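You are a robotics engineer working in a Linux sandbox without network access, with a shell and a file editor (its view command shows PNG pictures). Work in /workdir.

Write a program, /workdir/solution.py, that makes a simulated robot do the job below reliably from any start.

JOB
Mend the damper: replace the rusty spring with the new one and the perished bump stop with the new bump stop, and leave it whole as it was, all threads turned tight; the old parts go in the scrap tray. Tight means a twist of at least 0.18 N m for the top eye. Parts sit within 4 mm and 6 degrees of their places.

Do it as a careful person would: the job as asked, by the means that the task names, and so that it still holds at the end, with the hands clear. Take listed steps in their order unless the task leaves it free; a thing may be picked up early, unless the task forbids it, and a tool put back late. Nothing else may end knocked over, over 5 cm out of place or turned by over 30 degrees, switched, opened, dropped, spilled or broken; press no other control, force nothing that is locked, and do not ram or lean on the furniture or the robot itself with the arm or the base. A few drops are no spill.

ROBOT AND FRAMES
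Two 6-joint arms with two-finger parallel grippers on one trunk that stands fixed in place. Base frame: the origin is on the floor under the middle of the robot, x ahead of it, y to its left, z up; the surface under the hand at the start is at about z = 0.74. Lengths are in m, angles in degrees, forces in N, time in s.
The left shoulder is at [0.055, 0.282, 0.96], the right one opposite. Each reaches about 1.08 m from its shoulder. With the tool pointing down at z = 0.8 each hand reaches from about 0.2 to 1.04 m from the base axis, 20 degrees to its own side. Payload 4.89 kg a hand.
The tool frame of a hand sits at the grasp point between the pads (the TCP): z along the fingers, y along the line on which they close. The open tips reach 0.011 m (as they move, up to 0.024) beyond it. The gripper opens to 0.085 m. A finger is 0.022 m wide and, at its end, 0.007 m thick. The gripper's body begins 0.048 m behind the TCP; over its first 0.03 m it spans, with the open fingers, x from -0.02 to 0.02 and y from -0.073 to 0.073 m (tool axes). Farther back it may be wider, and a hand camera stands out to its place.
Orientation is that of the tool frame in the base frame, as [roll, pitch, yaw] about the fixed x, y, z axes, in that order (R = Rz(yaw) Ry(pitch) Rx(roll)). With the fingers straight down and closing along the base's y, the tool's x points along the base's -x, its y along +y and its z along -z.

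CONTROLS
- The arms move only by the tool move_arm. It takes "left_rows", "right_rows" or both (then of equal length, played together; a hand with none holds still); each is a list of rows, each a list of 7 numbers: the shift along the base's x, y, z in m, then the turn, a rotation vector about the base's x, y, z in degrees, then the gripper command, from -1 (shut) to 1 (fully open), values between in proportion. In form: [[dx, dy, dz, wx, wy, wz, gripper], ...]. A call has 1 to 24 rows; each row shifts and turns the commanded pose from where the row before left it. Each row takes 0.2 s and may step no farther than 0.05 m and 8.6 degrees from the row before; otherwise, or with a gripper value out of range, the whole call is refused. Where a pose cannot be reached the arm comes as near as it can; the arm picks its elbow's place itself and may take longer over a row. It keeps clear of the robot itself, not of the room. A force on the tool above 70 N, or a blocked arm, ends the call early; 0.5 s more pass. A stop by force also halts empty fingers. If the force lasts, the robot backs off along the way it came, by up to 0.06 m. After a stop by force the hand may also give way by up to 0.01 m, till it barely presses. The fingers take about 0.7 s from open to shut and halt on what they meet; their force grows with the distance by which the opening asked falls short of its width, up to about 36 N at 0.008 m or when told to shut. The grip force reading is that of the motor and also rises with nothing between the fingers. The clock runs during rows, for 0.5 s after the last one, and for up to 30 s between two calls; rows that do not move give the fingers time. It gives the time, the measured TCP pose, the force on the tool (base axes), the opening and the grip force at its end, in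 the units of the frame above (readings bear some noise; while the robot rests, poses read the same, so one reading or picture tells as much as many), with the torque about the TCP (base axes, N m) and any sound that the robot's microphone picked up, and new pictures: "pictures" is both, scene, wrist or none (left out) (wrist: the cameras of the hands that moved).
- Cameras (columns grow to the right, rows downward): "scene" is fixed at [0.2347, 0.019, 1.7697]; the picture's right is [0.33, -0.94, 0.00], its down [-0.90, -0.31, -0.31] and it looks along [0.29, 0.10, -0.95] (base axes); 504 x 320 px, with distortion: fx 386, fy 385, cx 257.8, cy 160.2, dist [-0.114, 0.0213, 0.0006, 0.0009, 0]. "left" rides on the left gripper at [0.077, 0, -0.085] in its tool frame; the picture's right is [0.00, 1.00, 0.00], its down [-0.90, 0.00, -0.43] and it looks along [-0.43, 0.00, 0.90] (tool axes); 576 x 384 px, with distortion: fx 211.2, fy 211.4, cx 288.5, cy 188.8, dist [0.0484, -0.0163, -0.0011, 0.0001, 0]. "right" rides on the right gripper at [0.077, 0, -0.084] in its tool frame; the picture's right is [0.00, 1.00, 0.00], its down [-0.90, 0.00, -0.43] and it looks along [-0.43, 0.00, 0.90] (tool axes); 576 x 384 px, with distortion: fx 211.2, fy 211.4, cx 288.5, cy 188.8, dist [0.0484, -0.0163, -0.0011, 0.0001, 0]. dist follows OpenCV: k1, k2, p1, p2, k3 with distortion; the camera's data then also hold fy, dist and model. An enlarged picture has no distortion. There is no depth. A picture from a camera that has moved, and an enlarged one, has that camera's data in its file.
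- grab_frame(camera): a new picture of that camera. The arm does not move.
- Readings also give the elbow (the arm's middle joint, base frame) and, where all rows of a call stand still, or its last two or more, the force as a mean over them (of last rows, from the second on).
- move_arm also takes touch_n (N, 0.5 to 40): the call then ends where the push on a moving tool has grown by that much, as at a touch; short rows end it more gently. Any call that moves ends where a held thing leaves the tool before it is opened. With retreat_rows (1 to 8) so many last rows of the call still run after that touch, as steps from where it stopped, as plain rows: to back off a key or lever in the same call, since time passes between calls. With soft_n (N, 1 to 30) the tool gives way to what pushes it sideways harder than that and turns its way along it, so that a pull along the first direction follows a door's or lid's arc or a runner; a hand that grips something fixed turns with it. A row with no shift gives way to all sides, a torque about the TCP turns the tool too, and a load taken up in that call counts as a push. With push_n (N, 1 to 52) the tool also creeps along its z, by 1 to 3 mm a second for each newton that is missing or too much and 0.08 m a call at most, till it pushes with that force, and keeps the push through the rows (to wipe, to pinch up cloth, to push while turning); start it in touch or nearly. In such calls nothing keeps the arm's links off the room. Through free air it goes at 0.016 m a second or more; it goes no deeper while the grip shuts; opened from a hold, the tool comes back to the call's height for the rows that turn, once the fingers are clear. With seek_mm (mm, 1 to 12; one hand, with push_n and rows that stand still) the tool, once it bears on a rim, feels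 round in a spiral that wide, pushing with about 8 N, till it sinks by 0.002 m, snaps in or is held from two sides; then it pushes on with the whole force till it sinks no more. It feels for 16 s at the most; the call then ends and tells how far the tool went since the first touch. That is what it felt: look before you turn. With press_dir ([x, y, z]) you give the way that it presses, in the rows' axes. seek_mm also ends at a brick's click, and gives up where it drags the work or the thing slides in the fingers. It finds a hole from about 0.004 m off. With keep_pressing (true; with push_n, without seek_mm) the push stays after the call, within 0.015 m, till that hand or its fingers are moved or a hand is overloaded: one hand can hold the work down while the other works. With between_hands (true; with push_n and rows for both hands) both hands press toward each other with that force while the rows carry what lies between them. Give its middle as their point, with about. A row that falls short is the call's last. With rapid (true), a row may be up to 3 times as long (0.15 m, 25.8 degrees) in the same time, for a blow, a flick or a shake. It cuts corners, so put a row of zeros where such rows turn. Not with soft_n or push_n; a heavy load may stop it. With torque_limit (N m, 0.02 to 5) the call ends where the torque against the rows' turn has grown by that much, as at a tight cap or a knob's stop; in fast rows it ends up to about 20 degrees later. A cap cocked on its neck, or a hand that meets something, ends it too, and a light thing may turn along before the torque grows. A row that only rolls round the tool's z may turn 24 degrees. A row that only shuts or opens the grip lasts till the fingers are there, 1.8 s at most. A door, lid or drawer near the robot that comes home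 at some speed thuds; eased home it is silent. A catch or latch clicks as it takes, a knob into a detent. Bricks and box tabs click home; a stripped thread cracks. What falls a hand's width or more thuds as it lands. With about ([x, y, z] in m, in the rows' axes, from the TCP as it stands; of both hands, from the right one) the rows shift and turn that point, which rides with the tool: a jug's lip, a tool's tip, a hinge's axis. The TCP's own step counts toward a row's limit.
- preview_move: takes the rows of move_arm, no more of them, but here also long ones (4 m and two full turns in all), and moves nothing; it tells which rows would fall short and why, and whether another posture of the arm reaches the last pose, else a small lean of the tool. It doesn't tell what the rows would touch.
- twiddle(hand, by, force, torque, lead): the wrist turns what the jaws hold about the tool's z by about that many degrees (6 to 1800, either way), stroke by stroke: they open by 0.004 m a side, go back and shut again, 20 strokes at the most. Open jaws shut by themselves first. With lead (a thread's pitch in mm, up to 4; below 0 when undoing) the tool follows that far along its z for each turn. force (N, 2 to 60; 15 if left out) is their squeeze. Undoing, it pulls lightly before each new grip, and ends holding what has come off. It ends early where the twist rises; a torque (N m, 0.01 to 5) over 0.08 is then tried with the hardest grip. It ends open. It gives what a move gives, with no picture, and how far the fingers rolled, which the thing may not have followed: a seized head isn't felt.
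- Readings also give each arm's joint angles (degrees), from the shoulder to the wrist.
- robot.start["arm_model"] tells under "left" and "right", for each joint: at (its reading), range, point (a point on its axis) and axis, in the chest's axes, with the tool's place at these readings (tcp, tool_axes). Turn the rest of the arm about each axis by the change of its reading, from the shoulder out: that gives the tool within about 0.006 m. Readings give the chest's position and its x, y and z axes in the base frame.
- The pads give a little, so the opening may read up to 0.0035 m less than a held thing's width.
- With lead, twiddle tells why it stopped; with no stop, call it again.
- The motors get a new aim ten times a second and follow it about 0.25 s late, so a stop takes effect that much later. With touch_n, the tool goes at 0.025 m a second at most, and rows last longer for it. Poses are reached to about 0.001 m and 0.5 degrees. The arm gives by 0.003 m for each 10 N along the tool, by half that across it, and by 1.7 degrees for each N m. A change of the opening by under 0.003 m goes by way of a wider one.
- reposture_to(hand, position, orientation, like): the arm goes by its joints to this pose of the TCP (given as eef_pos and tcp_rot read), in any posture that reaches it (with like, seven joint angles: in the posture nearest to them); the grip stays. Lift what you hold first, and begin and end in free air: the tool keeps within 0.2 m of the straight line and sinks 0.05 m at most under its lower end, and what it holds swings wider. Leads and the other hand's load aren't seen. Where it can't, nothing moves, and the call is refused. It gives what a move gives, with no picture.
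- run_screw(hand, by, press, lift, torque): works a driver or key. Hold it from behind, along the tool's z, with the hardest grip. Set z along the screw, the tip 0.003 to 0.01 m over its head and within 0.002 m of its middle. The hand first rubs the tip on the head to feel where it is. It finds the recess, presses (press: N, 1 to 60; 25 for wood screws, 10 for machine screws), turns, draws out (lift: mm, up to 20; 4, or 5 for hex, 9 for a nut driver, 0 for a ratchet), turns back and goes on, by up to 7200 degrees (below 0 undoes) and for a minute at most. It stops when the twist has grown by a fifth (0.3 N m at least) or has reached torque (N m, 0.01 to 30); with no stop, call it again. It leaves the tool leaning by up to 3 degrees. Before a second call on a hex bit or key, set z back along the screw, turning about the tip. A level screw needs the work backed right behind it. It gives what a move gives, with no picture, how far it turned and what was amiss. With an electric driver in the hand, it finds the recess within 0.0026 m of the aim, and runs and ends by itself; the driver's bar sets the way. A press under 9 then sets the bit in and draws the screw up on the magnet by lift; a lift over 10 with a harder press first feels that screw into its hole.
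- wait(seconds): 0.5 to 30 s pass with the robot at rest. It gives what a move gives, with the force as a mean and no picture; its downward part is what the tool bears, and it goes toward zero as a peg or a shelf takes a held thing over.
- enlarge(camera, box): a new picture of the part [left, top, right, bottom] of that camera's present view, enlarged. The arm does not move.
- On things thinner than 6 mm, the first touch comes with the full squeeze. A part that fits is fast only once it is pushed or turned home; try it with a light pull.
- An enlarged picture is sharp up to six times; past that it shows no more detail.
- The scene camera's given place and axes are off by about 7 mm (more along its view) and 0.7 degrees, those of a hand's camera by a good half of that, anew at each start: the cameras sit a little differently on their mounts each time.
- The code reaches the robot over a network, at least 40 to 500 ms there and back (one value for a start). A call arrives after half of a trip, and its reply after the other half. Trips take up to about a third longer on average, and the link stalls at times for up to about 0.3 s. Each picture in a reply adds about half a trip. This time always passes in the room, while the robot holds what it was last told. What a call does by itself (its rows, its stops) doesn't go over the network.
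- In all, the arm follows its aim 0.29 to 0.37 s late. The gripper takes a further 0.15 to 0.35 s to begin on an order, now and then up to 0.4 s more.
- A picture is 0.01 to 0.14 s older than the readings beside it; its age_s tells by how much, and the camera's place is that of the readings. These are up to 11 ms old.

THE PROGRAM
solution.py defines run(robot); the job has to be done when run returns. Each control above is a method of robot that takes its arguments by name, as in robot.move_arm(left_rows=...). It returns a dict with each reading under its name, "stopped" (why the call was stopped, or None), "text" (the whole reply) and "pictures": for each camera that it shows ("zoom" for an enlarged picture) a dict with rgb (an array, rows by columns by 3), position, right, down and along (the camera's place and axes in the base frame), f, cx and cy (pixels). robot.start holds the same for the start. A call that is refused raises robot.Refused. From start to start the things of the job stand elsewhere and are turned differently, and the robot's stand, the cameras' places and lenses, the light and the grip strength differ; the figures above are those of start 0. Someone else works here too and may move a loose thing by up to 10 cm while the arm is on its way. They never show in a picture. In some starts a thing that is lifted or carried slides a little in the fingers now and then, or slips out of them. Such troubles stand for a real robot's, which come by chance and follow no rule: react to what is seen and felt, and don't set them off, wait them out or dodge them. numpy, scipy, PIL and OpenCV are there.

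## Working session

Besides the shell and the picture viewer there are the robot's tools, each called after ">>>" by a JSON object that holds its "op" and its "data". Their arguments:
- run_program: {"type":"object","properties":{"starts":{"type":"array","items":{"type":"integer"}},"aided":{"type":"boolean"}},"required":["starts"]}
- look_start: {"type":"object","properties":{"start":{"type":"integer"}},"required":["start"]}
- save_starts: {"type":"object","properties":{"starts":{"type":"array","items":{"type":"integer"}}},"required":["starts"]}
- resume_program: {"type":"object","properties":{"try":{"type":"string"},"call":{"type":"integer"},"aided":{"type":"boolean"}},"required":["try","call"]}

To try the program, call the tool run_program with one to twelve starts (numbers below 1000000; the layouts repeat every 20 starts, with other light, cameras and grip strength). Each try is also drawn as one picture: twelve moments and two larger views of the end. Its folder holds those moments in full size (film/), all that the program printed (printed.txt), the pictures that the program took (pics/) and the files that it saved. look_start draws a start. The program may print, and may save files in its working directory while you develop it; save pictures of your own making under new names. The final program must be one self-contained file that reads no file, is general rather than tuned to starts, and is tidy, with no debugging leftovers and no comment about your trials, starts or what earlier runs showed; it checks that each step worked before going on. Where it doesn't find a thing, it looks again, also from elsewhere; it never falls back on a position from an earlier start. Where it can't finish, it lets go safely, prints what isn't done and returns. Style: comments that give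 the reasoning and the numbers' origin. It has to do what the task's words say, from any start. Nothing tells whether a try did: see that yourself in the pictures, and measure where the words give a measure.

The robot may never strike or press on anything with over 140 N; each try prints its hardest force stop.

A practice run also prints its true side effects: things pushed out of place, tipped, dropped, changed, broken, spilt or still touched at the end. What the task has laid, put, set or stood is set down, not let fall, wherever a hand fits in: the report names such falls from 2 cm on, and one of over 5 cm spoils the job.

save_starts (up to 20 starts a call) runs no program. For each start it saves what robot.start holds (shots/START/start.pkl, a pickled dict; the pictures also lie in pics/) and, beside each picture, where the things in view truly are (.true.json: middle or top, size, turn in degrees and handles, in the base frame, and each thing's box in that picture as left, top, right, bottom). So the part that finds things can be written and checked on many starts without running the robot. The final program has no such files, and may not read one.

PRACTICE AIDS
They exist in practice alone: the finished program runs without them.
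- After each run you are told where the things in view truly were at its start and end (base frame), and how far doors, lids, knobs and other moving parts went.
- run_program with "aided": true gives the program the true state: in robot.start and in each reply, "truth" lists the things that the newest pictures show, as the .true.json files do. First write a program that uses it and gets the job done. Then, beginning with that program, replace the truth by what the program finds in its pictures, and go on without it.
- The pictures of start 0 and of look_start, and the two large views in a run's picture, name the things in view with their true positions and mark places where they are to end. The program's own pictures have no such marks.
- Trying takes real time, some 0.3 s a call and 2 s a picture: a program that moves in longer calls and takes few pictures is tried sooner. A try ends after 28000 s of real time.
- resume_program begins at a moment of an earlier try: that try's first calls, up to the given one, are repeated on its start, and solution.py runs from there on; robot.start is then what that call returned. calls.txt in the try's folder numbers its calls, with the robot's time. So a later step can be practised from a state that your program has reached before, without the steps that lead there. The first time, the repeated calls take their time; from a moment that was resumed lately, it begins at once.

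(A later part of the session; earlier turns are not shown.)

View /workdir/pics/v.png

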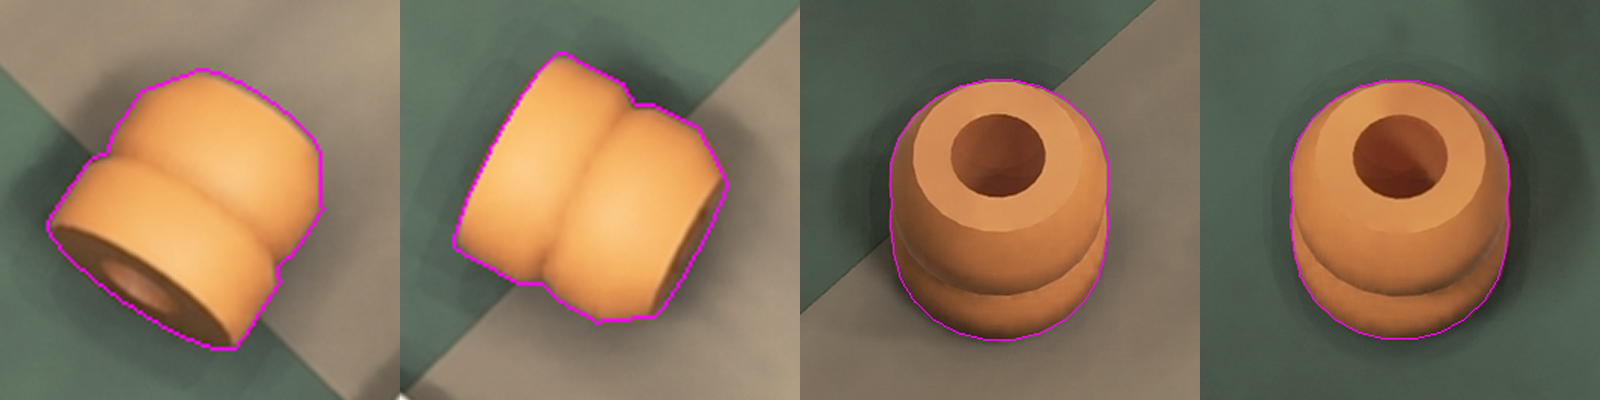

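```bash
cd /workdir && ls && wc -l src/* && cat src/a_*.py
```

```text
dev
pics
runs
shots
solution.py
src
start0
  213 src/a_geometry.py
  250 src/b_vision.py
  280 src/c_hand.py
  188 src/d_bench.py
  463 src/e_job.py
 1394 total
"""Mend the damper: exchange its spring and its bump stop.

The card behind the damper gives the stack on the rod, from below: bump stop, spring, spring
guide, shroud, top eye. The right hand unscrews the eye and stands eye, shroud and guide on the
bench; the left hand lays the two old parts in the tray; the right hand stacks everything up again
and screws the eye tight.

Things are found by fitting their outline to the pixels of their colour in the hand cameras'
pictures. Nothing is taken to be where it was left: each part is looked at before it is gripped,
and looked at or felt after it is let go.

Lengths are in m and angles in degrees, unless a comment says mm.
"""
import heapq
import itertools
from dataclasses import dataclass, field
from functools import partial

import cv2
import numpy as np
from scipy import ndimage
from scipy.optimize import least_squares, minimize
from scipy.spatial import KDTree
from scipy.spatial.transform import Rotation


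class Trouble(Exception):
    """The job cannot go on; the message says why."""


class Setback(Trouble):
    """A step has failed, but may be tried again."""


class Slipped(Setback):
    """The part that was held has left the fingers."""


class NoRoom(Setback):
    """This hand cannot get at the part."""


# --------------------------------------------------------------------------------------------
# Geometry
# --------------------------------------------------------------------------------------------

UP = np.array([0.0, 0.0, 1.0])
SIDES = 24          # corners of a round outline
TRAY_FLOOR = 0.004  # over the bench
ROD_TOP = 0.199     # over the bench
SLIDE = 0.03        # allowed for a part that has slid down in the fingers
MOVED = 0.13        # someone may move a loose thing by 0.1, and it may topple


def euler(yaw, pitch=0.0, spin=0.0):
    return Rotation.from_euler("ZYZ", [yaw, pitch, spin], degrees=True).as_matrix()


def aim(yaw, tilt=0.0):
    """Tool axes with level jaws; the fingers lean from straight down toward `yaw` by `tilt`."""
    return euler(yaw, -tilt) @ np.diag([-1.0, 1.0, -1.0])


def heading(yaw):
    return euler(yaw)[:, 0]


def wrap(angle, period=360.0):
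    return (angle + period / 2) % period - period / 2


def apart(a, b):
    """Level distance of two points."""
    return float(np.hypot(a[0] - b[0], a[1] - b[1]))


def lathe(*profile):
    """Points of a convex round piece from its (height, radius) pairs in mm."""
    return slab(*[(z, radius, radius, radius) for z, radius in profile])


def slab(*profile):
    """Points of a convex piece from its (height, half length, half width, corner radius) in mm."""
    angles = (np.arange(SIDES) + 0.5) * 2 * np.pi / SIDES
    return np.array([[np.sign(np.cos(a)) * (x - corner) + corner * np.cos(a),
                      np.sign(np.sin(a)) * (y - corner) + corner * np.sin(a), z]
                     for z, x, y, corner in profile for a in angles]) / 1000


def walls(piece):
    """Points about 6 mm apart on the side walls of a piece."""
    rings = piece.reshape(-1, SIDES, 3)
    rings = np.linspace(rings, np.roll(rings, 1, axis=1), 32, axis=2).reshape(len(rings), -1, 3)
    points = np.linspace(rings[1:], rings[:-1], 24).reshape(-1, 3)
    return points[np.unique(np.round(points / 0.006), axis=0, return_index=True)[1]]


@dataclass(eq=False)
class Thing:
    """A rigid thing. Its pose is [x, y, z of its middle, yaw, pitch, spin], or None if unknown."""
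    name: str
    colour: str
    pieces: list            # convex point sets, z along the thing's axis
    width: float = 0.0      # across the jaws
    seat: float = 0.0       # height of its foot over the bench when it is on the damper
    hold: float = 0.0       # height of the TCP over its foot in the grip from above
    rests: tuple = ()       # the (pitch, spin) pairs in which it can lie, besides standing
    keyed: bool = False     # its yaw matters
    worn: bool = False      # it goes in the tray, whichever way up
    pose: np.ndarray = field(default=None, init=False)

    def __post_init__(self):
        self.height = max(piece[:, 2].max() for piece in self.pieces)
        self.pieces = [piece - UP * self.height / 2 for piece in self.pieces]
        self.radius = max(np.hypot(piece[:, 0], piece[:, 1]).max() for piece in self.pieces)
        self.skin = np.vstack([walls(piece) for piece in self.pieces])

    def placed(self, pose):
        turn = euler(*pose[3:])
        return [piece @ turn.T + pose[:3] for piece in self.pieces]

    def skin_at(self, pose):
        return self.skin @ euler(*pose[3:]).T + pose[:3]

    def spans(self, places, margin=0.0):
        """Whether the places lie within the box that the thing covers on the bench."""
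        if self.pose is None:
            return False
        turn = euler(self.pose[3])[:2, :2]
        outline, local = np.vstack(self.placed(self.pose))[:, :2] @ turn, np.asarray(places)[..., :2] @ turn
        return np.all((outline.min(0) - margin < local) & (local < outline.max(0) + margin), axis=-1)

    def resting(self, place, floor, yaw=0.0, pitch=0.0, spin=0.0):
        """The pose over `place` in which its lowest point is at the height `floor`."""
        pose = np.array([place[0], place[1], 0.0, yaw, pitch, spin])
        pose[2] = floor - np.vstack(self.placed(pose))[:, 2].min()
        return pose


def make_parts():
    """The loose parts. Outlines and seats are measured in side views of the damper.

    The grips are deep, so that a part may slide a little; the fingertips, which reach 22 to 24 mm
    beyond the TCP, stay just clear of what it rests on. The eye is held by its two flats.
    """
    stop = lathe((0, 9.5), (3, 11), (15, 11), (20, 8))
    spring = lathe((0, 17.5), (118, 17.5))
    ring = lathe((-9, 13.5), (9, 13.5))[:, [0, 2, 1]] + UP * 0.0285
    on_side, upside_down = (90, 0), (180, 0)
    return (
        Thing("top eye", "steel", [lathe((0, 11.5), (3, 11.5)), lathe((3, 8), (17, 8)), ring],
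              0.018, 0.1915, 0.030, ((86, 0), (94, 90)), keyed=True),
        Thing("shroud", "blue", [lathe((0, 22), (72, 22), (76, 20.5), (77.5, 17))],
              0.044, 0.114, 0.056, (on_side,)),
        Thing("spring guide", "cream", [lathe((0, 12), (8, 12)), lathe((8, 18), (17, 18))],
              0.036, 0.172, 0.031, (on_side, upside_down, (53, 0))),
        Thing("rusty spring", "rust", [spring], 0.035, 0.062, 0.098, (on_side,), worn=True),
        Thing("old bump stop", "brown", [stop], 0.022, 0.135, 0.026, (on_side,), worn=True),
        Thing("new spring", "steel", [spring], 0.035, 0.062, 0.098, (on_side,)),
        Thing("new bump stop", "orange", [stop], 0.022, 0.135, 0.026, (on_side, upside_down)),
    )


def make_fixtures():
    """The tray; the base plate; and the bare damper: clevis and spring seat, body, rod, two bolts."""
    tray = Thing("scrap tray", "yellow", [slab((0, 103, 53, 10), (30, 105, 55, 10))], keyed=True)
    plate = Thing("base plate", "red", [slab((0, 49, 39, 1), (6, 49, 39, 1))])
    bolts = [lathe((6, 8), (13, 8)) + [x, 0, 0] for x in (-0.0375, 0.0375)]
    damper = Thing("damper", "steel", [lathe((0, 26), (62, 21)), lathe((62, 12), (135, 12)),
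                                       lathe((135, 4), (1000 * ROD_TOP, 4)), *bolts])
    return tray, plate, damper


def fingertip(opening):
    """How far the fingertips reach beyond the TCP; the linkage draws them back as it opens."""
    return np.interp(opening, [0.022, 0.036, 0.044, 0.065, 0.085],
                     [0.0239, 0.0229, 0.0221, 0.0176, 0.0107])


def finger_outline(opening):
    """Convex pieces, in tool axes, that cover the fingers as their own camera sees them."""
    tip, inner = fingertip(opening), opening / 2 - 0.001
    pieces = [np.array(list(itertools.product((-0.03, 0.03), (-0.08, 0.08), (-0.052, -0.07))))]
    for side in (-1, 1):
        sections = [[[x, side * y, z] for x in (-half, half) for y in (near, far)]
                    for half, near, far, z in (
                        (0.012, inner, inner + 0.010, tip + 0.001),
                        (0.014, inner, inner + 0.018, tip - 0.037),
                        (0.021, 0.005, max(inner + 0.041, 0.06), -0.062))]
        pieces += [np.vstack(sections[:2]), np.vstack(sections[1:])]
    return pieces


def hand_clearance(points, place, axes, opening):
    """The least distance of the hand from the points, at `place` and on its way straight down."""
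    tip, half = fingertip(opening), opening / 2
    boxes = np.array([      # x from, x to, half of y, z from, z to, in tool axes
        (-0.011, 0.011, half + 0.008, -0.015, tip),                 # fingertips and what is between
        (-0.013, 0.013, half + 0.017, -0.030, tip - 0.018),         # roots of the fingers
        (-0.020, 0.020, half + 0.032, -0.050, tip - 0.036),         # links
        (-0.020, 0.020, 0.062 + 0.13 * opening, -0.095, -0.045),    # knuckles and palm
        (-0.045, 0.045, 0.042, -0.190, -0.080),                     # body
        (0.030, 0.097, 0.030, -0.125, -0.076),                      # camera
        (-0.060, 0.060, 0.150, -0.300, -0.190)])                    # wrist
    low = np.c_[boxes[:, 0], -boxes[:, 2], boxes[:, 3]][:, None]
    high = np.c_[boxes[:, 1], boxes[:, 2], boxes[:, 4]][:, None]
    least = np.inf
    for height in (0, 0.02, 0.05, 0.09, 0.14):
        local = (points[points[:, 2] > place[2] + height - 0.04] - place - UP * height) @ axes
        least = np.maximum(low - local, local - high).max(axis=2).min(initial=least)
    return least
```

```bash
cd /workdir && cat src/b_*.py
```

```text
# --------------------------------------------------------------------------------------------
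# Seeing
# --------------------------------------------------------------------------------------------

# Colours are told by log(red / green) and log(blue / green), which shade hardly changes. Each
# camera is first balanced so that the green mat has this colour.
MAT_RGB = np.array([55.0, 70.0, 56.0])
SEEN = 0.45     # least quality of a true fit: those reach 0.6 to 0.95, chance ones under 0.35
FAINT = 0.27    # the same for a thing that is small in the picture, or mirrors the bench


def ramp(value, low, high):
    return np.clip((value - low) / (high - low), 0, 1)


def chroma(rgb):
    logs = np.log(rgb.astype(np.float32) + 8)       # the offset keeps grain out of the dark
    return logs[..., 0] - logs[..., 1], logs[..., 2] - logs[..., 1]


def colour_share(rgb, colour):
    """From 0 to 1, how well each pixel has the colour; the bounds lie between the materials."""
    red, blue = chroma(rgb)
    bright = rgb.max(axis=-1)

    def near(red0, blue0, reach):
        return ramp(np.hypot(red - red0, blue - blue0), reach + 0.025, reach - 0.025)

    if colour == "blue":
        return ramp(red, -0.26, -0.36) * ramp(blue, 0.03, 0.13)
    if colour == "orange":
        return ramp(red, 0.30, 0.42) * ramp(-blue - 0.5 * red, 0.0, 0.12)
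    if colour == "yellow":
        return ramp(-blue - red, 0.20, 0.32) * ramp(red, -0.05, 0.03) * ramp(red, 0.42, 0.32)
    if colour == "rust":
        return ramp(red, 0.22, 0.30) * ramp(-blue - 0.3 * red, 0.0, 0.06) * ramp(-blue - red, 0.1, 0.0)
    if colour == "brown":
        return np.maximum(near(0.18, -0.25, 0.12), near(0.17, -0.38, 0.1))      # also blurred with the tray
    if colour == "cream":
        return near(0.02, -0.10, 0.11) * ramp(bright, 70, 100)
    if colour == "steel":
        return near(0.0, -0.03, 0.13) * ramp(bright, 20, 40)
    # Bare bench: the green mat, the wood or the blue mat.
    return np.maximum.reduce([near(-0.21, -0.19, 0.11), near(0.17, -0.21, 0.11), near(-0.17, 0.19, 0.1)])


def camera_axes(picture):
    axes = np.column_stack([picture["right"], picture["down"], picture["along"]])
    return Rotation.from_matrix(axes).as_matrix()


def camera_matrix(picture):
    """cx and cy count from the picture's corner, OpenCV from the middle of the first pixel."""
    return np.array([[picture["f"], 0, picture["cx"] - 0.5],
                     [0, picture.get("fy", picture["f"]), picture["cy"] - 0.5], [0, 0, 1.0]])


class View:
    """An undistorted, colour-balanced picture with the corrected place of its camera."""

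    def __init__(self, picture, mount, fingers=()):
        axes = camera_axes(picture)
        self.axes = axes @ Rotation.from_rotvec(mount[:3]).as_matrix()
        self.origin = np.asarray(picture["position"]) + axes @ mount[3:6]
        self.matrix = camera_matrix(picture)
        self.rgb = (picture["rgb"] * mount[6:]).astype(np.float32)
        self.seen = np.ones(self.rgb.shape[:2], np.float32)
        if picture.get("dist") is not None:
            self.rgb, self.seen = (cv2.undistort(image, self.matrix, np.asarray(picture["dist"]))
                                   for image in (self.rgb, self.seen))
        self.seen = (self.seen > 0.99) & ~self.outline(fingers)

    def project(self, points):
        local = (np.asarray(points) - self.origin) @ self.axes @ self.matrix.T
        return np.clip(local[..., :2] / np.maximum(local[..., 2:], 1e-3), -5000, 5000)

    def on_level(self, columns, rows, z):
        """Where the rays of these pixels meet the height z."""
        rays = np.stack([columns, rows, np.ones_like(rows)], -1) @ (self.axes @ np.linalg.inv(self.matrix)).T
        return self.origin + rays * (z - self.origin[2]) / np.minimum(rays[..., 2:], -1e-3)

    def scale(self, point):
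        """Pixels per metre at a point."""
        return self.matrix[0, 0] / max((point[:3] - self.origin) @ self.axes[:, 2], 0.02)

    def cover(self, pieces, margin=2):
        """A window round the pieces, the share of each of its pixels that they cover, their area."""
        hulls = [cv2.convexHull(self.project(piece).astype(np.float32))[:, 0] for piece in pieces
                 if ((piece - self.origin) @ self.axes[:, 2]).max() > 0.01]
        if not hulls:
            return np.s_[:0, :0], np.zeros((0, 0)), 1.0
        corners = np.vstack(hulls)
        size = self.seen.shape[::-1]
        low = np.clip(corners.min(0).astype(int) - margin, 0, size)
        high = np.clip(corners.max(0).astype(int) + margin + 1, 0, size)
        share = np.zeros((high - low)[::-1], np.uint8)
        for hull in hulls if share.size else ():
            cv2.fillConvexPoly(share, np.round((hull - low) * 16).astype(np.int32), 255, cv2.LINE_AA, 4)
        area = cv2.contourArea(cv2.convexHull(corners))
        return np.s_[low[1]:high[1], low[0]:high[0]], share / np.float32(255), max(area, 1.0)

    def outline(self, pieces):
        mask = np.zeros(self.seen.shape, bool)
        window, share, _ = self.cover(pieces)
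        mask[window] = share > 0
        return mask

    def sample(self, image, points):
        """The image's values at these points in space; 0 outside the picture."""
        pixels = self.project(points)
        return ndimage.map_coordinates(image.astype(np.float32), [pixels[..., 1], pixels[..., 0]], order=0)


def find_mount(pictures):
    """A hand camera's mount from pictures at several hand poses, and the points that they show.

    The stated mount is off by several mm, while the holes have 0.5 mm of play. With the right
    correction the two rays to each matched feature meet. The mount is returned as a rotation
    vector, a shift and the gains that balance the colours.
    """
    sift = cv2.SIFT_create(contrastThreshold=0.02)
    features = []
    for picture in pictures:
        keys, descriptors = sift.detectAndCompute(cv2.cvtColor(picture["rgb"], cv2.COLOR_RGB2GRAY), None)
        if len(keys) < 20:
            raise Trouble("a hand camera shows nothing")
        # OpenCV's SIFT puts its points a quarter of a pixel too far right and down.
        pixels = np.array([key.pt for key in keys]) - 0.25
        flat = cv2.undistortPoints(pixels[:, None], camera_matrix(picture), np.asarray(picture["dist"]))
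        features.append((np.c_[flat[:, 0], np.ones(len(keys))], descriptors))
    pairs = []
    for i, j in itertools.combinations(range(len(pictures)), 2):
        for best, second in cv2.BFMatcher().knnMatch(features[i][1], features[j][1], k=2):
            a, b = features[i][0][best.queryIdx], features[j][0][best.trainIdx]
            if best.distance < 0.8 * second.distance and np.linalg.norm(a - b) > 0.02:   # not on a finger
                pairs.append((i, j, a, b))
    if len(pairs) < 100:
        raise Trouble("a hand camera's pictures have too little in common")
    first, second, first_ray, second_ray = map(np.array, zip(*pairs))
    axes = np.array([camera_axes(picture) for picture in pictures])
    origins = np.array([picture["position"] for picture in pictures])

    def rays(mount):
        turned, moved = axes @ Rotation.from_rotvec(mount[:3]).as_matrix(), origins + axes @ mount[3:]
        return (moved[first], np.einsum("nij,nj->ni", turned[first], first_ray),
                moved[second], np.einsum("nij,nj->ni", turned[second], second_ray))

    def miss(mount):
        """By how many pixels each pair of rays fails to meet."""
        p, u, q, v = rays(mount)
        across_u, across_v = np.cross(q - p, u), np.cross(q - p, v)
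        return pictures[0]["f"] * (u * across_v).sum(1) / np.sqrt((across_u ** 2 + across_v ** 2).sum(1))

    mount, spread = np.zeros(6), np.repeat([0.007, 0.004], 3)     # the stated 0.4 degrees and 4 mm
    for gate in (10, 3, 1):                                       # pixels; drops the false matches
        good = np.abs(miss(mount)) < gate
        mount = least_squares(lambda m: np.r_[miss(m)[good], 0.1 * m / spread], mount,
                              loss="cauchy", f_scale=gate / 4, x_scale=spread).x
    p, u, q, v = (array[good] for array in rays(mount))
    normal = np.cross(u, v)
    sine = np.linalg.norm(normal, axis=1)
    points = p + u * ((np.cross(q - p, v) * normal).sum(1) / sine ** 2)[:, None]

    pixels = np.vstack([picture["rgb"].reshape(-1, 3) for picture in pictures])
    red, blue = chroma(pixels)
    mat = pixels[(red < -0.08) & (blue < -0.05) & (pixels[:, 1] > 30)]
    gains = MAT_RGB / np.median(mat, axis=0) if len(mat) > 5000 else np.ones(3)
    return np.r_[mount, gains], points[sine > 0.15]               # near-parallel rays give no depth


class Evidence:
    """What some views say about the pose of one thing. `hidden` masks, per view, other things."""

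    def __init__(self, thing, views, hidden=None):
        self.thing, self.views = thing, views
        self.valid = [view.seen if hidden is None else view.seen & ~hidden(view) for view in views]
        self.share = [colour_share(view.rgb, thing.colour) * valid for view, valid in zip(views, self.valid)]

    def score(self, pose, areas):
        # Glints, holes and the gaps of a coil take a third of a part's pixels, while its colour
        # is rare outside: so a patch is worth covering from a share of 0.35 on.
        total = 0.0
        pieces = self.thing.placed(pose)
        for view, share, valid, area in zip(self.views, self.share, self.valid, areas):
            window, cover, _ = view.cover(pieces)
            total += ((share[window] - 0.35 * valid[window]) * cover).sum() / area
        return total

    def areas(self, pose):
        return [view.cover(self.thing.placed(pose))[2] for view in self.views]

    def settle(self, pose, pull=0.0):
        """The best pose near `pose` for a thing on a level: its place and, where that shows, its yaw.
        `pull` is the score that a step of 4 mm or 12 degrees away from `pose` has to earn."""
        shows_yaw = self.thing.keyed or pose[4] % 180
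        steps = np.diag([0.004, 0.004, 0, 12, 0, 0])[[0, 1, 3] if shows_yaw else [0, 1]]
        areas, mix = self.areas(pose), np.zeros(len(steps))
        for size in (1.0, 0.3):                     # a second, smaller simplex undoes a collapse
            simplex = np.vstack([mix, mix + size * np.eye(len(steps))])
            mix = minimize(lambda mix: pull * mix @ mix - self.score(pose + mix @ steps, areas), mix,
                           method="Nelder-Mead", options=dict(initial_simplex=simplex, xatol=0.02, fatol=1e-3)).x
        return pose + mix @ steps

    def quality(self, pose, unseen=0.0):
        """The colour's share inside the outline less that in a 4 mm band round it."""
        marks = []
        for view, share, valid in zip(self.views, self.share, self.valid):
            band = int(0.004 * view.scale(pose)) + 2
            window, cover, area = view.cover(self.thing.placed(pose), band)
            inside = (cover > 0.5) & valid[window]
            if inside.sum() > 0.25 * area:
                around = (ndimage.distance_transform_edt(cover < 0.1) < band) & (cover < 0.1) & valid[window]
                marks.append(share[window][inside].mean() - share[window][around].sum() / max(around.sum(), 1))
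        return float(np.mean(marks)) if marks else unseen

    def blobs(self, z):
        """Places at height z of the patches of the colour that are about the thing's size."""
        size = 2 * self.thing.radius
        for view, share in zip(self.views, self.share):
            solid = ndimage.binary_closing(ndimage.uniform_filter(share, 3) > 0.5, iterations=2)
            _, _, stats, centres = cv2.connectedComponentsWithStats(solid.astype(np.uint8))
            for (column, row), pixels in zip(centres[1:], stats[1:, cv2.CC_STAT_AREA]):
                place = view.on_level(column, row, z)
                area = pixels / view.scale(place) ** 2
                if 0.15 * size * min(size, self.thing.height) < area < 4 * size * max(size, self.thing.height):
                    yield place

    def search(self, places, floor, rests=(), allowed=lambda pose: True):
        """Resting poses near the places, each with its quality, the best first.

        `floor` gives the height of the level under a place; `rests` are tried besides standing.
        """
        found = []
        for pitch, spin in ((0, 0), *rests):
            yaws = range(0, 360, 30) if pitch % 180 else range(0, 180, 30) if self.thing.keyed else [0]
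            guesses = [self.thing.resting(place, floor(place), yaw, pitch, spin)
                       for place in places for yaw in yaws]
            guesses.sort(key=lambda guess: -self.score(guess, self.areas(guess)))
            tried = []
            for guess in guesses:
                fresh = all(apart(guess, other) > 0.012 or abs(wrap(guess[3] - other[3])) > 75 for other in tried)
                if len(tried) < 5 and fresh and allowed(guess):
                    tried.append(guess)
                    pose = self.settle(guess)
                    if allowed(pose):
                        # Things mostly stand, and a small one looks much the same whichever way is up.
                        found.append((pose, self.quality(pose) - (0.03 if pitch else 0)))
        return sorted(found, key=lambda entry: -entry[1])
```

```bash
cd /workdir && cat src/c_*.py src/d_*.py
```

```text
# --------------------------------------------------------------------------------------------
# One hand
# --------------------------------------------------------------------------------------------

TILTS = (-60, 45)   # beyond these the hand's body or its camera meets the bench before a short part


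@dataclass
class Grip:
    """A pose of the hand at a part, with the opening in which it comes or leaves."""
    place: np.ndarray
    yaw: float
    tilt: float
    opening: float
    cost: float = 0.0       # the clearance that is worth giving up to avoid it
    plain: bool = True      # the part can be delivered in this grip
    down_tilt: float = 0.0  # the tilt at which the part is to be set down again
    down_yaw: float = 90.0  # and the best yaw for that

    @property
    def axes(self):
        return aim(self.yaw, self.tilt)


class Load:
    """A part as it sits in the fingers."""

    def __init__(self, part, grip):
        self.part, self.grip = part, grip
        self.pieces = [(piece - grip.place) @ grip.axes for piece in part.placed(part.pose)]
        self.middle = (part.pose[:3] - grip.place) @ grip.axes
        self.skin = (part.skin_at(part.pose) - grip.place) @ grip.axes
        self.length = np.linalg.norm(self.skin, axis=1).max()      # how far it may hang under the TCP

    def release(self, spot, floor, yaw, cost=0.0):
        """The grip in which its middle is over `spot` and it rests at the height `floor`."""
        axes = aim(yaw, self.grip.down_tilt)
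        place = np.r_[spot[:2] - axes[:2] @ self.middle, floor - (np.vstack(self.pieces) @ axes[2]).min()]
        return Grip(place, yaw, self.grip.down_tilt, self.grip.opening - 0.004, cost)


class Hand:
    """Moves are planned from the last reading, so small errors of the arm do not add up."""

    def __init__(self, robot, side, bench):
        self.robot, self.side, self.bench = robot, side, bench
        self.mirror = 1 if side == "right" else -1
        self.shoulder = np.array([0.055, -0.282 * self.mirror])
        # The last joint's +-175 degrees leave these yaws anywhere over this part of the bench.
        self.least_yaw, self.most_yaw = sorted((-120 * self.mirror, 168 * self.mirror))
        self.mount = np.r_[np.zeros(6), np.ones(3)]
        self.reference = None   # one calibrated view, with the hand's place and axes then
        self.axis = None        # the damper's axis as this arm reads it
        self.load = None
        self.note(robot.start)
        self.opening = self.width

    # ---- Moving ----

    @property
    def cruise(self):
        """The height at which the fingers pass over the eye, and their load over the rod."""
        return self.bench.z + max(0.28, ROD_TOP + 0.01 + SLIDE + (self.load.length if self.load else 0))

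    def note(self, reply):
        self.place = np.array(reply[self.side + "_eef_pos"])
        self.axes = Rotation.from_euler("xyz", reply[self.side + "_tcp_rot"], degrees=True).as_matrix()
        self.width = reply[self.side + "_grip_width"]
        self.twist = reply[self.side + "_torque"][2]
        middle = (self.least_yaw + self.most_yaw) / 2
        self.yaw = middle + wrap(np.degrees(np.arctan2(-self.axes[0, 1], self.axes[1, 1])) - middle)
        self.tilt = np.degrees(np.arctan2(self.axes[:, 2] @ heading(self.yaw), -self.axes[2, 2]))

    def yaws(self, yaw=0.0, period=15):
        """The yaws within the wrist's range that differ from `yaw` by a multiple of `period`."""
        return np.arange(self.least_yaw + (yaw - self.least_yaw) % period, self.most_yaw, period)

    def with_jaws(self, rows):
        command = min(1.0, 2 * self.opening / 0.085 - 1)
        return {self.side + "_rows": [[*map(float, row), float(command)] for row in rows]}

    def play(self, rows, **options):
        """Run rows of shifts and turns. True if a touch or a torque limit ended them."""
        for first in range(0, len(rows), 24):
            reply = self.robot.move_arm(**self.with_jaws(rows[first:first + 24]), **options)
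            self.note(reply)
            stopped = reply["stopped"] or ""
            if self.load and ("left the tool" in stopped or self.width < 0.012):    # no part is that thin
                part, self.load = self.load.part, None
                raise Slipped(f"the {part.name} slipped out of the fingers")
            if stopped and (not options or "passed its limit" in stopped):
                raise Setback(f"the {self.side} hand was stopped: {stopped}")
            if stopped:
                return True
        return False

    def rows_through(self, poses, step, turn):
        """Rows from here through the poses (place, yaw, tilt), with the jaws level all the way."""
        rows, axes = [], self.axes
        poses = [np.r_[pose] for pose in ((self.place, self.yaw, self.tilt), *poses)]
        for start, end in zip(poses, poses[1:]):
            change = end - start
            count = int(max(np.linalg.norm(change[:3]) / step, np.linalg.norm(change[3:]) / turn)) + 1
            for pose in np.linspace(start, end, count + 1)[1:]:
                before, axes = axes, aim(*pose[3:])
                turned = Rotation.from_matrix(axes @ before.T).as_rotvec(degrees=True)
                rows.append(np.r_[change[:3] / count, turned])
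        return rows

    def above(self, place, z):
        """The point at height z nearest to a place that the arm reaches with the fingers down."""
        reach = 0.77 - 0.45 * (z - 1.02)        # from the joints' ranges, less a margin
        way = place[:2] - self.shoulder
        return np.r_[self.shoulder + way * min(1, reach / np.linalg.norm(way)), z]

    def serves(self, place):
        """Whether the hand gets over a place with ease, and without crowding the other arm."""
        return apart(self.above(place, self.cruise), place) < 0.001 and place[1] * self.mirror < 0.2

    def route(self, place, yaw, tilt):
        """Up to the cruising height, across with the fingers down, and only there into the tilt."""
        z = self.cruise
        return [(np.r_[self.place[:2], max(z, self.place[2])], self.yaw, self.tilt),
                (self.above(self.place, max(z, self.place[2])), self.yaw, 0),
                (self.above(place, z), yaw, 0), (np.r_[place[:2], z], yaw, tilt)]

    def go(self, place, yaw, tilt=0.0, by=()):
        """Move through free air; a last, still row lets the arm catch up."""
        for poses in (by, ()):
            self.play(self.rows_through([*poses, (place, yaw, tilt)], 0.04, 7) + [np.zeros(6)])
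            if np.linalg.norm(self.place - place) < 0.006 and np.hypot(self.yaw - yaw, self.tilt - tilt) < 3:
                return
        raise Setback(f"the {self.side} hand cannot reach {np.round(place, 3).tolist()}")

    def travel(self, place, yaw, tilt=0.0):
        """Go to the cruising height over a place."""
        *by, end = self.route(place, yaw, tilt)
        self.go(*end, by=by)

    def rest(self):
        """Go beside the job, clear of the other arm."""
        place = [0.36, -0.46 * self.mirror]
        if apart(self.place, place) > 0.01:
            self.travel(place, 0)

    def can_reach(self, grip):
        if apart(grip.place - 0.2 * grip.axes[:, 2], self.shoulder) > 0.87:     # the wrist is too far
            return False
        poses = self.route(grip.place, grip.yaw, grip.tilt) + [(grip.place, grip.yaw, grip.tilt)]
        return "fall short" not in self.robot.preview_move(**self.with_jaws(self.rows_through(poses, 0.2, 45)))["text"]

    def settle(self, place, yaw, tilt=0.0):
        """Work off the arm's backlash; the gain under 1 keeps it from hunting."""
        for _ in range(3):
            turn = Rotation.from_matrix(aim(yaw, tilt) @ self.axes.T).as_rotvec(degrees=True)
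            if np.abs(place - self.place).max() < 0.0005 and np.abs(turn).max() < 0.4:
                return
            self.play([0.7 * np.r_[place - self.place, turn]])

    def to_height(self, z, step=0.04, **options):
        """Move straight up or down. True if a touch ended it."""
        count = int(abs(z - self.place[2]) / step) + 1
        return self.play([np.r_[UP * (z - self.place[2]) / count, 0, 0, 0]] * count, **options)

    def feel_to(self, z, force=3):
        """The same, slowly; 3 N is five times the noise of the force reading."""
        return self.to_height(z, 0.005, touch_n=force)

    def roll(self, angle, rise=0.0, step=22.5, **options):
        """Turn a hand that points down by `angle` of yaw. True if the torque limit ended it."""
        count = int(abs(angle) / step) + 1
        return self.play([np.r_[UP * rise, -self.axes[:, 2] * angle] / count] * count, **options)

    def seek(self):
        """Feel round for the hole with the part that bears on a rim."""
        self.play([np.zeros(6)] * 3, push_n=8, seek_mm=5)

    def jaws(self, opening):
        """Set the opening; 0 grips. Opening lets go of the load."""
        self.opening = opening
        if opening:
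            self.load = None
        self.play([np.zeros(6)])

    # ---- Looking ----

    def in_front(self):
        """The fingers and their load, which hide the bench from the camera."""
        pieces = finger_outline(self.width) + (self.load.pieces if self.load else [])
        return [piece @ self.axes.T + self.place for piece in pieces]

    def calibrate(self, centre):
        """Six looks at a place, turned about all three axes so that each error of the mount shows.
        Returns the views, and the points in space that they share."""
        shots = []
        self.travel(centre - [0.04, 0, 0], 0)
        for x, y, z, yaw, tilt in ((-0.05, 0, 0.38, 0, 0), (-0.06, 0.08, 0.31, -10, 20),
                                   (-0.04, 0.05, 0.32, -65, 0), (-0.05, 0, 0.31, 0, -18),
                                   (-0.04, -0.06, 0.32, 65, 0), (-0.06, -0.1, 0.31, 10, 20)):
            self.go(centre + [x, y * self.mirror, z], yaw * self.mirror, tilt)
            shots.append((self.robot.grab_frame(camera=self.side)["pictures"][self.side], self.in_front()))
        self.mount, points = find_mount([picture for picture, _ in shots])
        views = [View(picture, self.mount, fingers) for picture, fingers in shots]
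        self.reference = (views[-1], self.place, self.axes)
        return views, points

    def look(self, box=None):
        """The camera's whole view, or a box of it enlarged."""
        if box is None:
            picture = self.robot.grab_frame(camera=self.side)["pictures"][self.side]
        else:
            picture = self.robot.enlarge(camera=self.side, box=box)["pictures"]["zoom"]
        return View(picture, self.mount, self.in_front())

    def look_at(self, place, reach):
        """A view enlarged so far that the ball of this reach round a place fills it."""
        view, origin, axes = self.reference
        ball = place[:3] + reach * np.array([euler(yaw, pitch)[:, 2] for yaw in range(0, 360, 30) for pitch in (60, 90)])
        size = np.array(view.seen.shape[::-1])
        pixels = np.clip(view.project((ball - self.place) @ self.axes @ axes.T + origin), 0, size)
        half = size / 2 * max((np.ptp(pixels, axis=0) / size).max(), 1 / 6)     # sharp up to six times
        middle = np.clip((pixels.min(0) + pixels.max(0)) / 2, half, size - half)
        return self.look([int(round(edge)) for edge in np.r_[middle - half, middle + half]])

    def look_closely(self, thing):
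        return self.look_at(thing.pose, np.hypot(thing.radius, thing.height / 2) + 0.015)

    def vantage_points(self, place):
        """Go to two poses, a quarter turn apart, from which a place lies clear of the fingers."""
        for yaw in sorted((-45, 45), key=lambda yaw: abs(yaw - self.yaw)):
            spot = np.maximum(place[:2] - 0.03 * heading(yaw)[:2], [0.33, -1])
            self.travel(self.above(spot, self.cruise), yaw)
            yield

    # ---- Gripping ----

    def grips_on(self, part):
        """The ways to take a loose part. In any but a plain one it has to be set down again first."""
        yaw, pitch, spin = part.pose[3:]
        pinch = part.pose[:3] + euler(yaw, pitch)[:, 2] * (min(part.hold, 0.7 * part.height) - part.height / 2)
        skin = part.skin_at(part.pose)
        floor = np.vstack(part.placed(part.pose))[:, 2].min()
        is_round = pitch % 180 == 0 and not part.keyed
        for turned, tilt in itertools.product(self.yaws(0 if is_round else yaw), range(-45, 46, 15)):
            axes = aim(turned, tilt)
            if pitch == 0 and tilt == 0:
                place = np.r_[pinch[:2], floor + part.hold]
            else:
                place = pinch - 0.012 * axes[:, 2]
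                tips = fingertip(part.width) * -axes[2, 2] + 0.011 * abs(axes[2, 0])
                place[2] = max(place[2], floor + 0.002 + tips)
            local = (skin - place) @ axes
            width = 2 * np.abs(local[np.abs(local[:, 0]) < 0.02, 1]).max(initial=0.009)
            to_foot = 0 if is_round else wrap(turned - yaw - 180)
            cost, plain, down_tilt, down_yaw = self.sequel(part, to_foot, tilt)
            for room in (0.022, 0.012):
                if width + room < 0.085:
                    extra = (0.022 - room) / 4 + 2e-5 * abs(turned - self.yaw) + 3e-5 * abs(tilt)
                    yield Grip(place, turned, tilt, width + room, cost + extra, plain, down_tilt, down_yaw)

    def sequel(self, part, to_foot, tilt):
        """What a grip is good for, as the last four fields of a Grip. `to_foot` is the angle between
        the hand's heading and the way in which a lying part's foot points."""
        pitch, skew = part.pose[4], abs(wrap(to_foot, 180))
        square = skew < 1
        if square and (part.worn or pitch == tilt == 0):
            return 0.0, True, tilt, 90 * self.mirror
        if pitch == 0:
            return 0.008 + 1e-4 * min(skew, 90 - skew), False, tilt, 90 * self.mirror
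        # Heading for its foot, the hand rights a part by tilting back; heading for its top, forward.
        # What is upside down is turned as far as it goes, and righted at the next grip.
        upright = tilt - pitch if abs(to_foot) < 90 else tilt + pitch
        down_tilt = np.clip(upright, *TILTS)
        if square and (abs(upright - down_tilt) < 5 or pitch == 180 and tilt >= 30):
            # Tilted far, the arm reaches the bench only with the fingers pointing away from the robot.
            return 0.008 + 3e-5 * abs(upright - down_tilt), False, down_tilt, 160 * self.mirror * (down_tilt < 0)
        # Otherwise it is laid down as it is, in the open, with its foot pointing away.
        return 0.02 + 1e-4 * min(skew, 90 - skew), False, tilt, 90 * round(to_foot / 90)


# --------------------------------------------------------------------------------------------
# What is where
# --------------------------------------------------------------------------------------------

class Bench:
    """The things of the job with their poses, and the obstacles round them."""

    def __init__(self):
        self.z = 0.74           # as stated; set by touch before anything is gripped
        self.parts = make_parts()
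        self.tray, self.plate, self.damper = make_fixtures()
        self.card = None        # its face as x = card @ (1, y, height over the bench)
        self.first_views = []   # the bench as it was at the start, less the loose things of this job
        self.clutter = self.open_cells = np.zeros((0, 2))
        self.failed = []        # grips that met something or missed

    def known(self, but=None):
        return [thing for thing in (*self.parts, self.tray, self.plate, self.damper)
                if thing.pose is not None and thing is not but]

    def loose(self):
        return [thing for thing in self.known() if thing is self.tray or not self.on_rod(thing)]

    def under(self, place):
        return np.r_[place[:2], self.z]

    def seated(self, part, yaw=0.0):
        return part.resting(self.damper.pose, self.z + part.seat, yaw)

    def on_rod(self, part):
        return part.pose is not None and apart(part.pose, self.damper.pose) < 0.005

    def in_tray(self, part):
        return self.tray.spans(part.skin_at(part.pose), 0.002).all()

    def floor(self, place):
        return self.z + (TRAY_FLOOR if self.tray.spans(place) else self.plate.height if self.plate.spans(place) else 0)

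    def behind_card(self, points):
        if self.card is None:
            return np.zeros(np.shape(points)[:-1], bool)
        return points[..., 0] > self.card[0] + self.card[1] * points[..., 1]

    # ---- Finding things ----

    def evidence(self, thing, views):
        """The views' evidence on a thing, less the card and the other things, which may hide it or
        look like it. Tray and plate do neither."""
        others = [piece for other in self.known(thing) if other not in (self.tray, self.plate)
                  for piece in other.placed(other.pose)]

        def hidden(view):
            rows, columns = np.indices(view.seen.shape)
            return view.outline(others) | self.behind_card(view.on_level(columns, rows, self.z))

        return Evidence(thing, views, hidden)

    def poses(self, evidence, places):
        """Poses near the places, with their qualities, but none of what was there from the start."""
        thing = evidence.thing
        before = Evidence(thing, self.first_views)
        return evidence.search(places, (lambda _: self.z) if thing is self.tray else self.floor, thing.rests,
                               lambda pose: apart(pose, self.damper.pose) > 0.028 and before.quality(pose) < 0.25)

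    def candidates(self, thing, views, near, reach, least):
        """The likely poses of a loose thing within reach of a place, one for each spot."""
        evidence = self.evidence(thing, views)
        heights = {thing.height / 2, thing.radius} if thing.rests else {thing.height / 2}
        places = [place for height in heights for place in evidence.blobs(self.z + height)
                  if apart(place, near) < reach]
        found = []
        for pose, quality in self.poses(evidence, places):
            if quality > least and all(apart(pose, other) > 0.025 for other in found):
                found.append(pose)
        return found

    def verify(self, thing, views):
        """Fit a thing afresh, in any way that it can rest, where it should be. False if it isn't there."""
        found = self.poses(self.evidence(thing, views), [thing.pose])
        if not found or found[0][1] < SEEN or apart(found[0][0], thing.pose) > 0.02:
            return False
        thing.pose = found[0][0]
        return True

    def in_place(self, thing, views):
        """False if the views speak against a thing being where it was last seen."""
        evidence = self.evidence(thing, views)
        pose = evidence.settle(thing.pose, pull=0.02)
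        return apart(pose, thing.pose) < 0.006 and evidence.quality(pose, unseen=1.0) > FAINT

    def doubtful(self, views, place, but=None):
        """The loose things round a place that seem to have been moved."""
        return [thing for thing in self.loose() if thing is not but
                and apart(thing.pose, place) < 0.16 + thing.radius and not self.in_place(thing, views)]

    def refresh(self, views, place):
        """Follow the things round a place that a falling part has pushed or toppled."""
        for thing in self.doubtful(views, place):
            thing.pose = next(iter(self.candidates(thing, views, thing.pose, MOVED, SEEN)), thing.pose)

    # ---- The surroundings ----

    def fit_card(self, points):
        """The plane through the calibration's points behind the damper."""
        x, y, z = (points - self.under(self.damper.pose)).T
        points = points[(x > 0.08) & (np.abs(y) < 0.25) & (z > 0.02) & (z < 0.3)]
        if len(points) > 50:
            terms = np.c_[np.ones(len(points)), points[:, 1], points[:, 2] - self.z]
            self.card = np.linalg.lstsq(terms, points[:, 0], rcond=None)[0]
            for scale in (0.02, 0.003):
                self.card = least_squares(lambda card: terms @ card - points[:, 0], self.card,
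                                          loss="cauchy", f_scale=scale).x

    def map_clutter(self, views):
        """Note the places that no view shows as bare bench and no known thing accounts for."""
        steps = np.arange(-0.6, 0.6, 0.005)
        cells = np.stack(np.meshgrid(steps, steps, [0.0]), -1)[:, :, 0] + self.under(self.damper.pose)
        bare = np.any([view.sample(colour_share(view.rgb, "bare") * view.seen, cells) > 0.5 for view in views], 0)
        for thing in (*self.loose(), self.plate):
            bare |= thing.spans(cells, 0.008)
        # Seams and the mats' edges are thinner than two cells; of the rest the rims are enough.
        blocked = ndimage.binary_opening(~bare, np.ones((2, 2)))
        self.clutter = cells[blocked & ~ndimage.binary_erosion(blocked)][:, :2]
        self.open_cells = cells[~blocked][:, :2]
        for view in views:
            view.seen &= ~view.outline([piece for thing in self.known(self.damper) if thing is not self.plate
                                        for piece in thing.placed(thing.pose)])
        self.first_views = views

    def obstacles(self, but, around):
        """Points on everything within the hand's sweep round a place, except one thing."""
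        groups = [thing.skin_at(thing.pose) for thing in self.known(but)]
        # The loose things of the neighbouring jobs are up to 35 mm high.
        groups += [np.c_[self.clutter, np.full(len(self.clutter), self.z + height)] for height in (0.008, 0.03)]
        if self.card is not None:
            y, z = (axis.ravel() for axis in np.meshgrid(self.damper.pose[1] + np.arange(-0.3, 0.3, 0.012),
                                                         np.arange(0, 0.27, 0.012)))
            groups.append(np.c_[self.card[0] + self.card[1] * y + self.card[2] * z, y, self.z + z])
        points = np.vstack(groups)
        return points[np.hypot(*(points[:, :2] - around[:2]).T) < 0.45]

    def free_spots(self, part, hands):
        """Four places for a part, in front or to the right of the damper, the roomiest first."""
        spots = self.open_cells[::3]
        x, y = (spots - self.damper.pose[:2]).T
        spots = spots[(-0.2 < x) & (x < 0.08) & (-0.28 < y) & (y < 0.05)]
        spots = spots[[all(hand.serves(spot) for hand in hands) and self.floor(spot) == self.z for spot in spots]]
        room = KDTree(self.obstacles(part, self.damper.pose)[:, :2]).query(spots)[0]
        # 0.09 of room lets the hand down at any yaw; beyond that, near the damper and far from
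        # the bench's front edge is better.
        x, y = (spots - self.damper.pose[:2]).T
        order = np.argsort(0.1 * (np.hypot(x, y) - np.minimum(x, 0)) - np.minimum(room, 0.09))
        chosen = []
        for spot in spots[order]:
            if len(chosen) < 4 and all(apart(spot, other) > 0.05 for other in chosen):
                chosen.append(spot)
        return chosen

    def choose(self, hand, part, grips):
        """The cheapest of the grips that has room for the hand and its load and is within reach."""
        grips = sorted(grips, key=lambda grip: grip.cost)
        points = self.obstacles(part, grips[0].place) if grips else None

        def mark(grip):
            """Lower is better. 15 mm is all the room that is of use; with none, a guarded try is
            the last resort."""
            near = points[np.hypot(*(points - grip.place)[:, :2].T) < 0.3]
            room = min(0.015, hand_clearance(near, grip.place, grip.axes, grip.opening))
            if hand.load:
                shadow = KDTree((hand.load.skin @ grip.axes.T + grip.place)[:, :2])
                room = shadow.query(near[:, :2], distance_upper_bound=0.02)[0].min(initial=room + 0.003) - 0.003
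            failures = [abs(grip.yaw - bad.yaw) + 2 * abs(grip.tilt - bad.tilt) < 25
                        for bad in self.failed if apart(bad.place, grip.place) < 0.02]
            if room < -0.004:
                return np.inf
            return grip.cost - room + 0.05 * (room < 0.001) + 0.005 * len(failures) + 0.03 * sum(failures)

        # A grip's mark is never below its cost less 0.015, so most need not be worked out.
        queue = [(grip.cost - 0.015, number, False) for number, grip in enumerate(grips)]
        while queue:
            value, number, worked_out = heapq.heappop(queue)
            if not worked_out:
                heapq.heappush(queue, (mark(grips[number]), number, True))
            elif value < np.inf and hand.can_reach(grips[number]):
                return grips[number]
        raise NoRoom(f"the {hand.side} hand has no room for the {part.name}")
```

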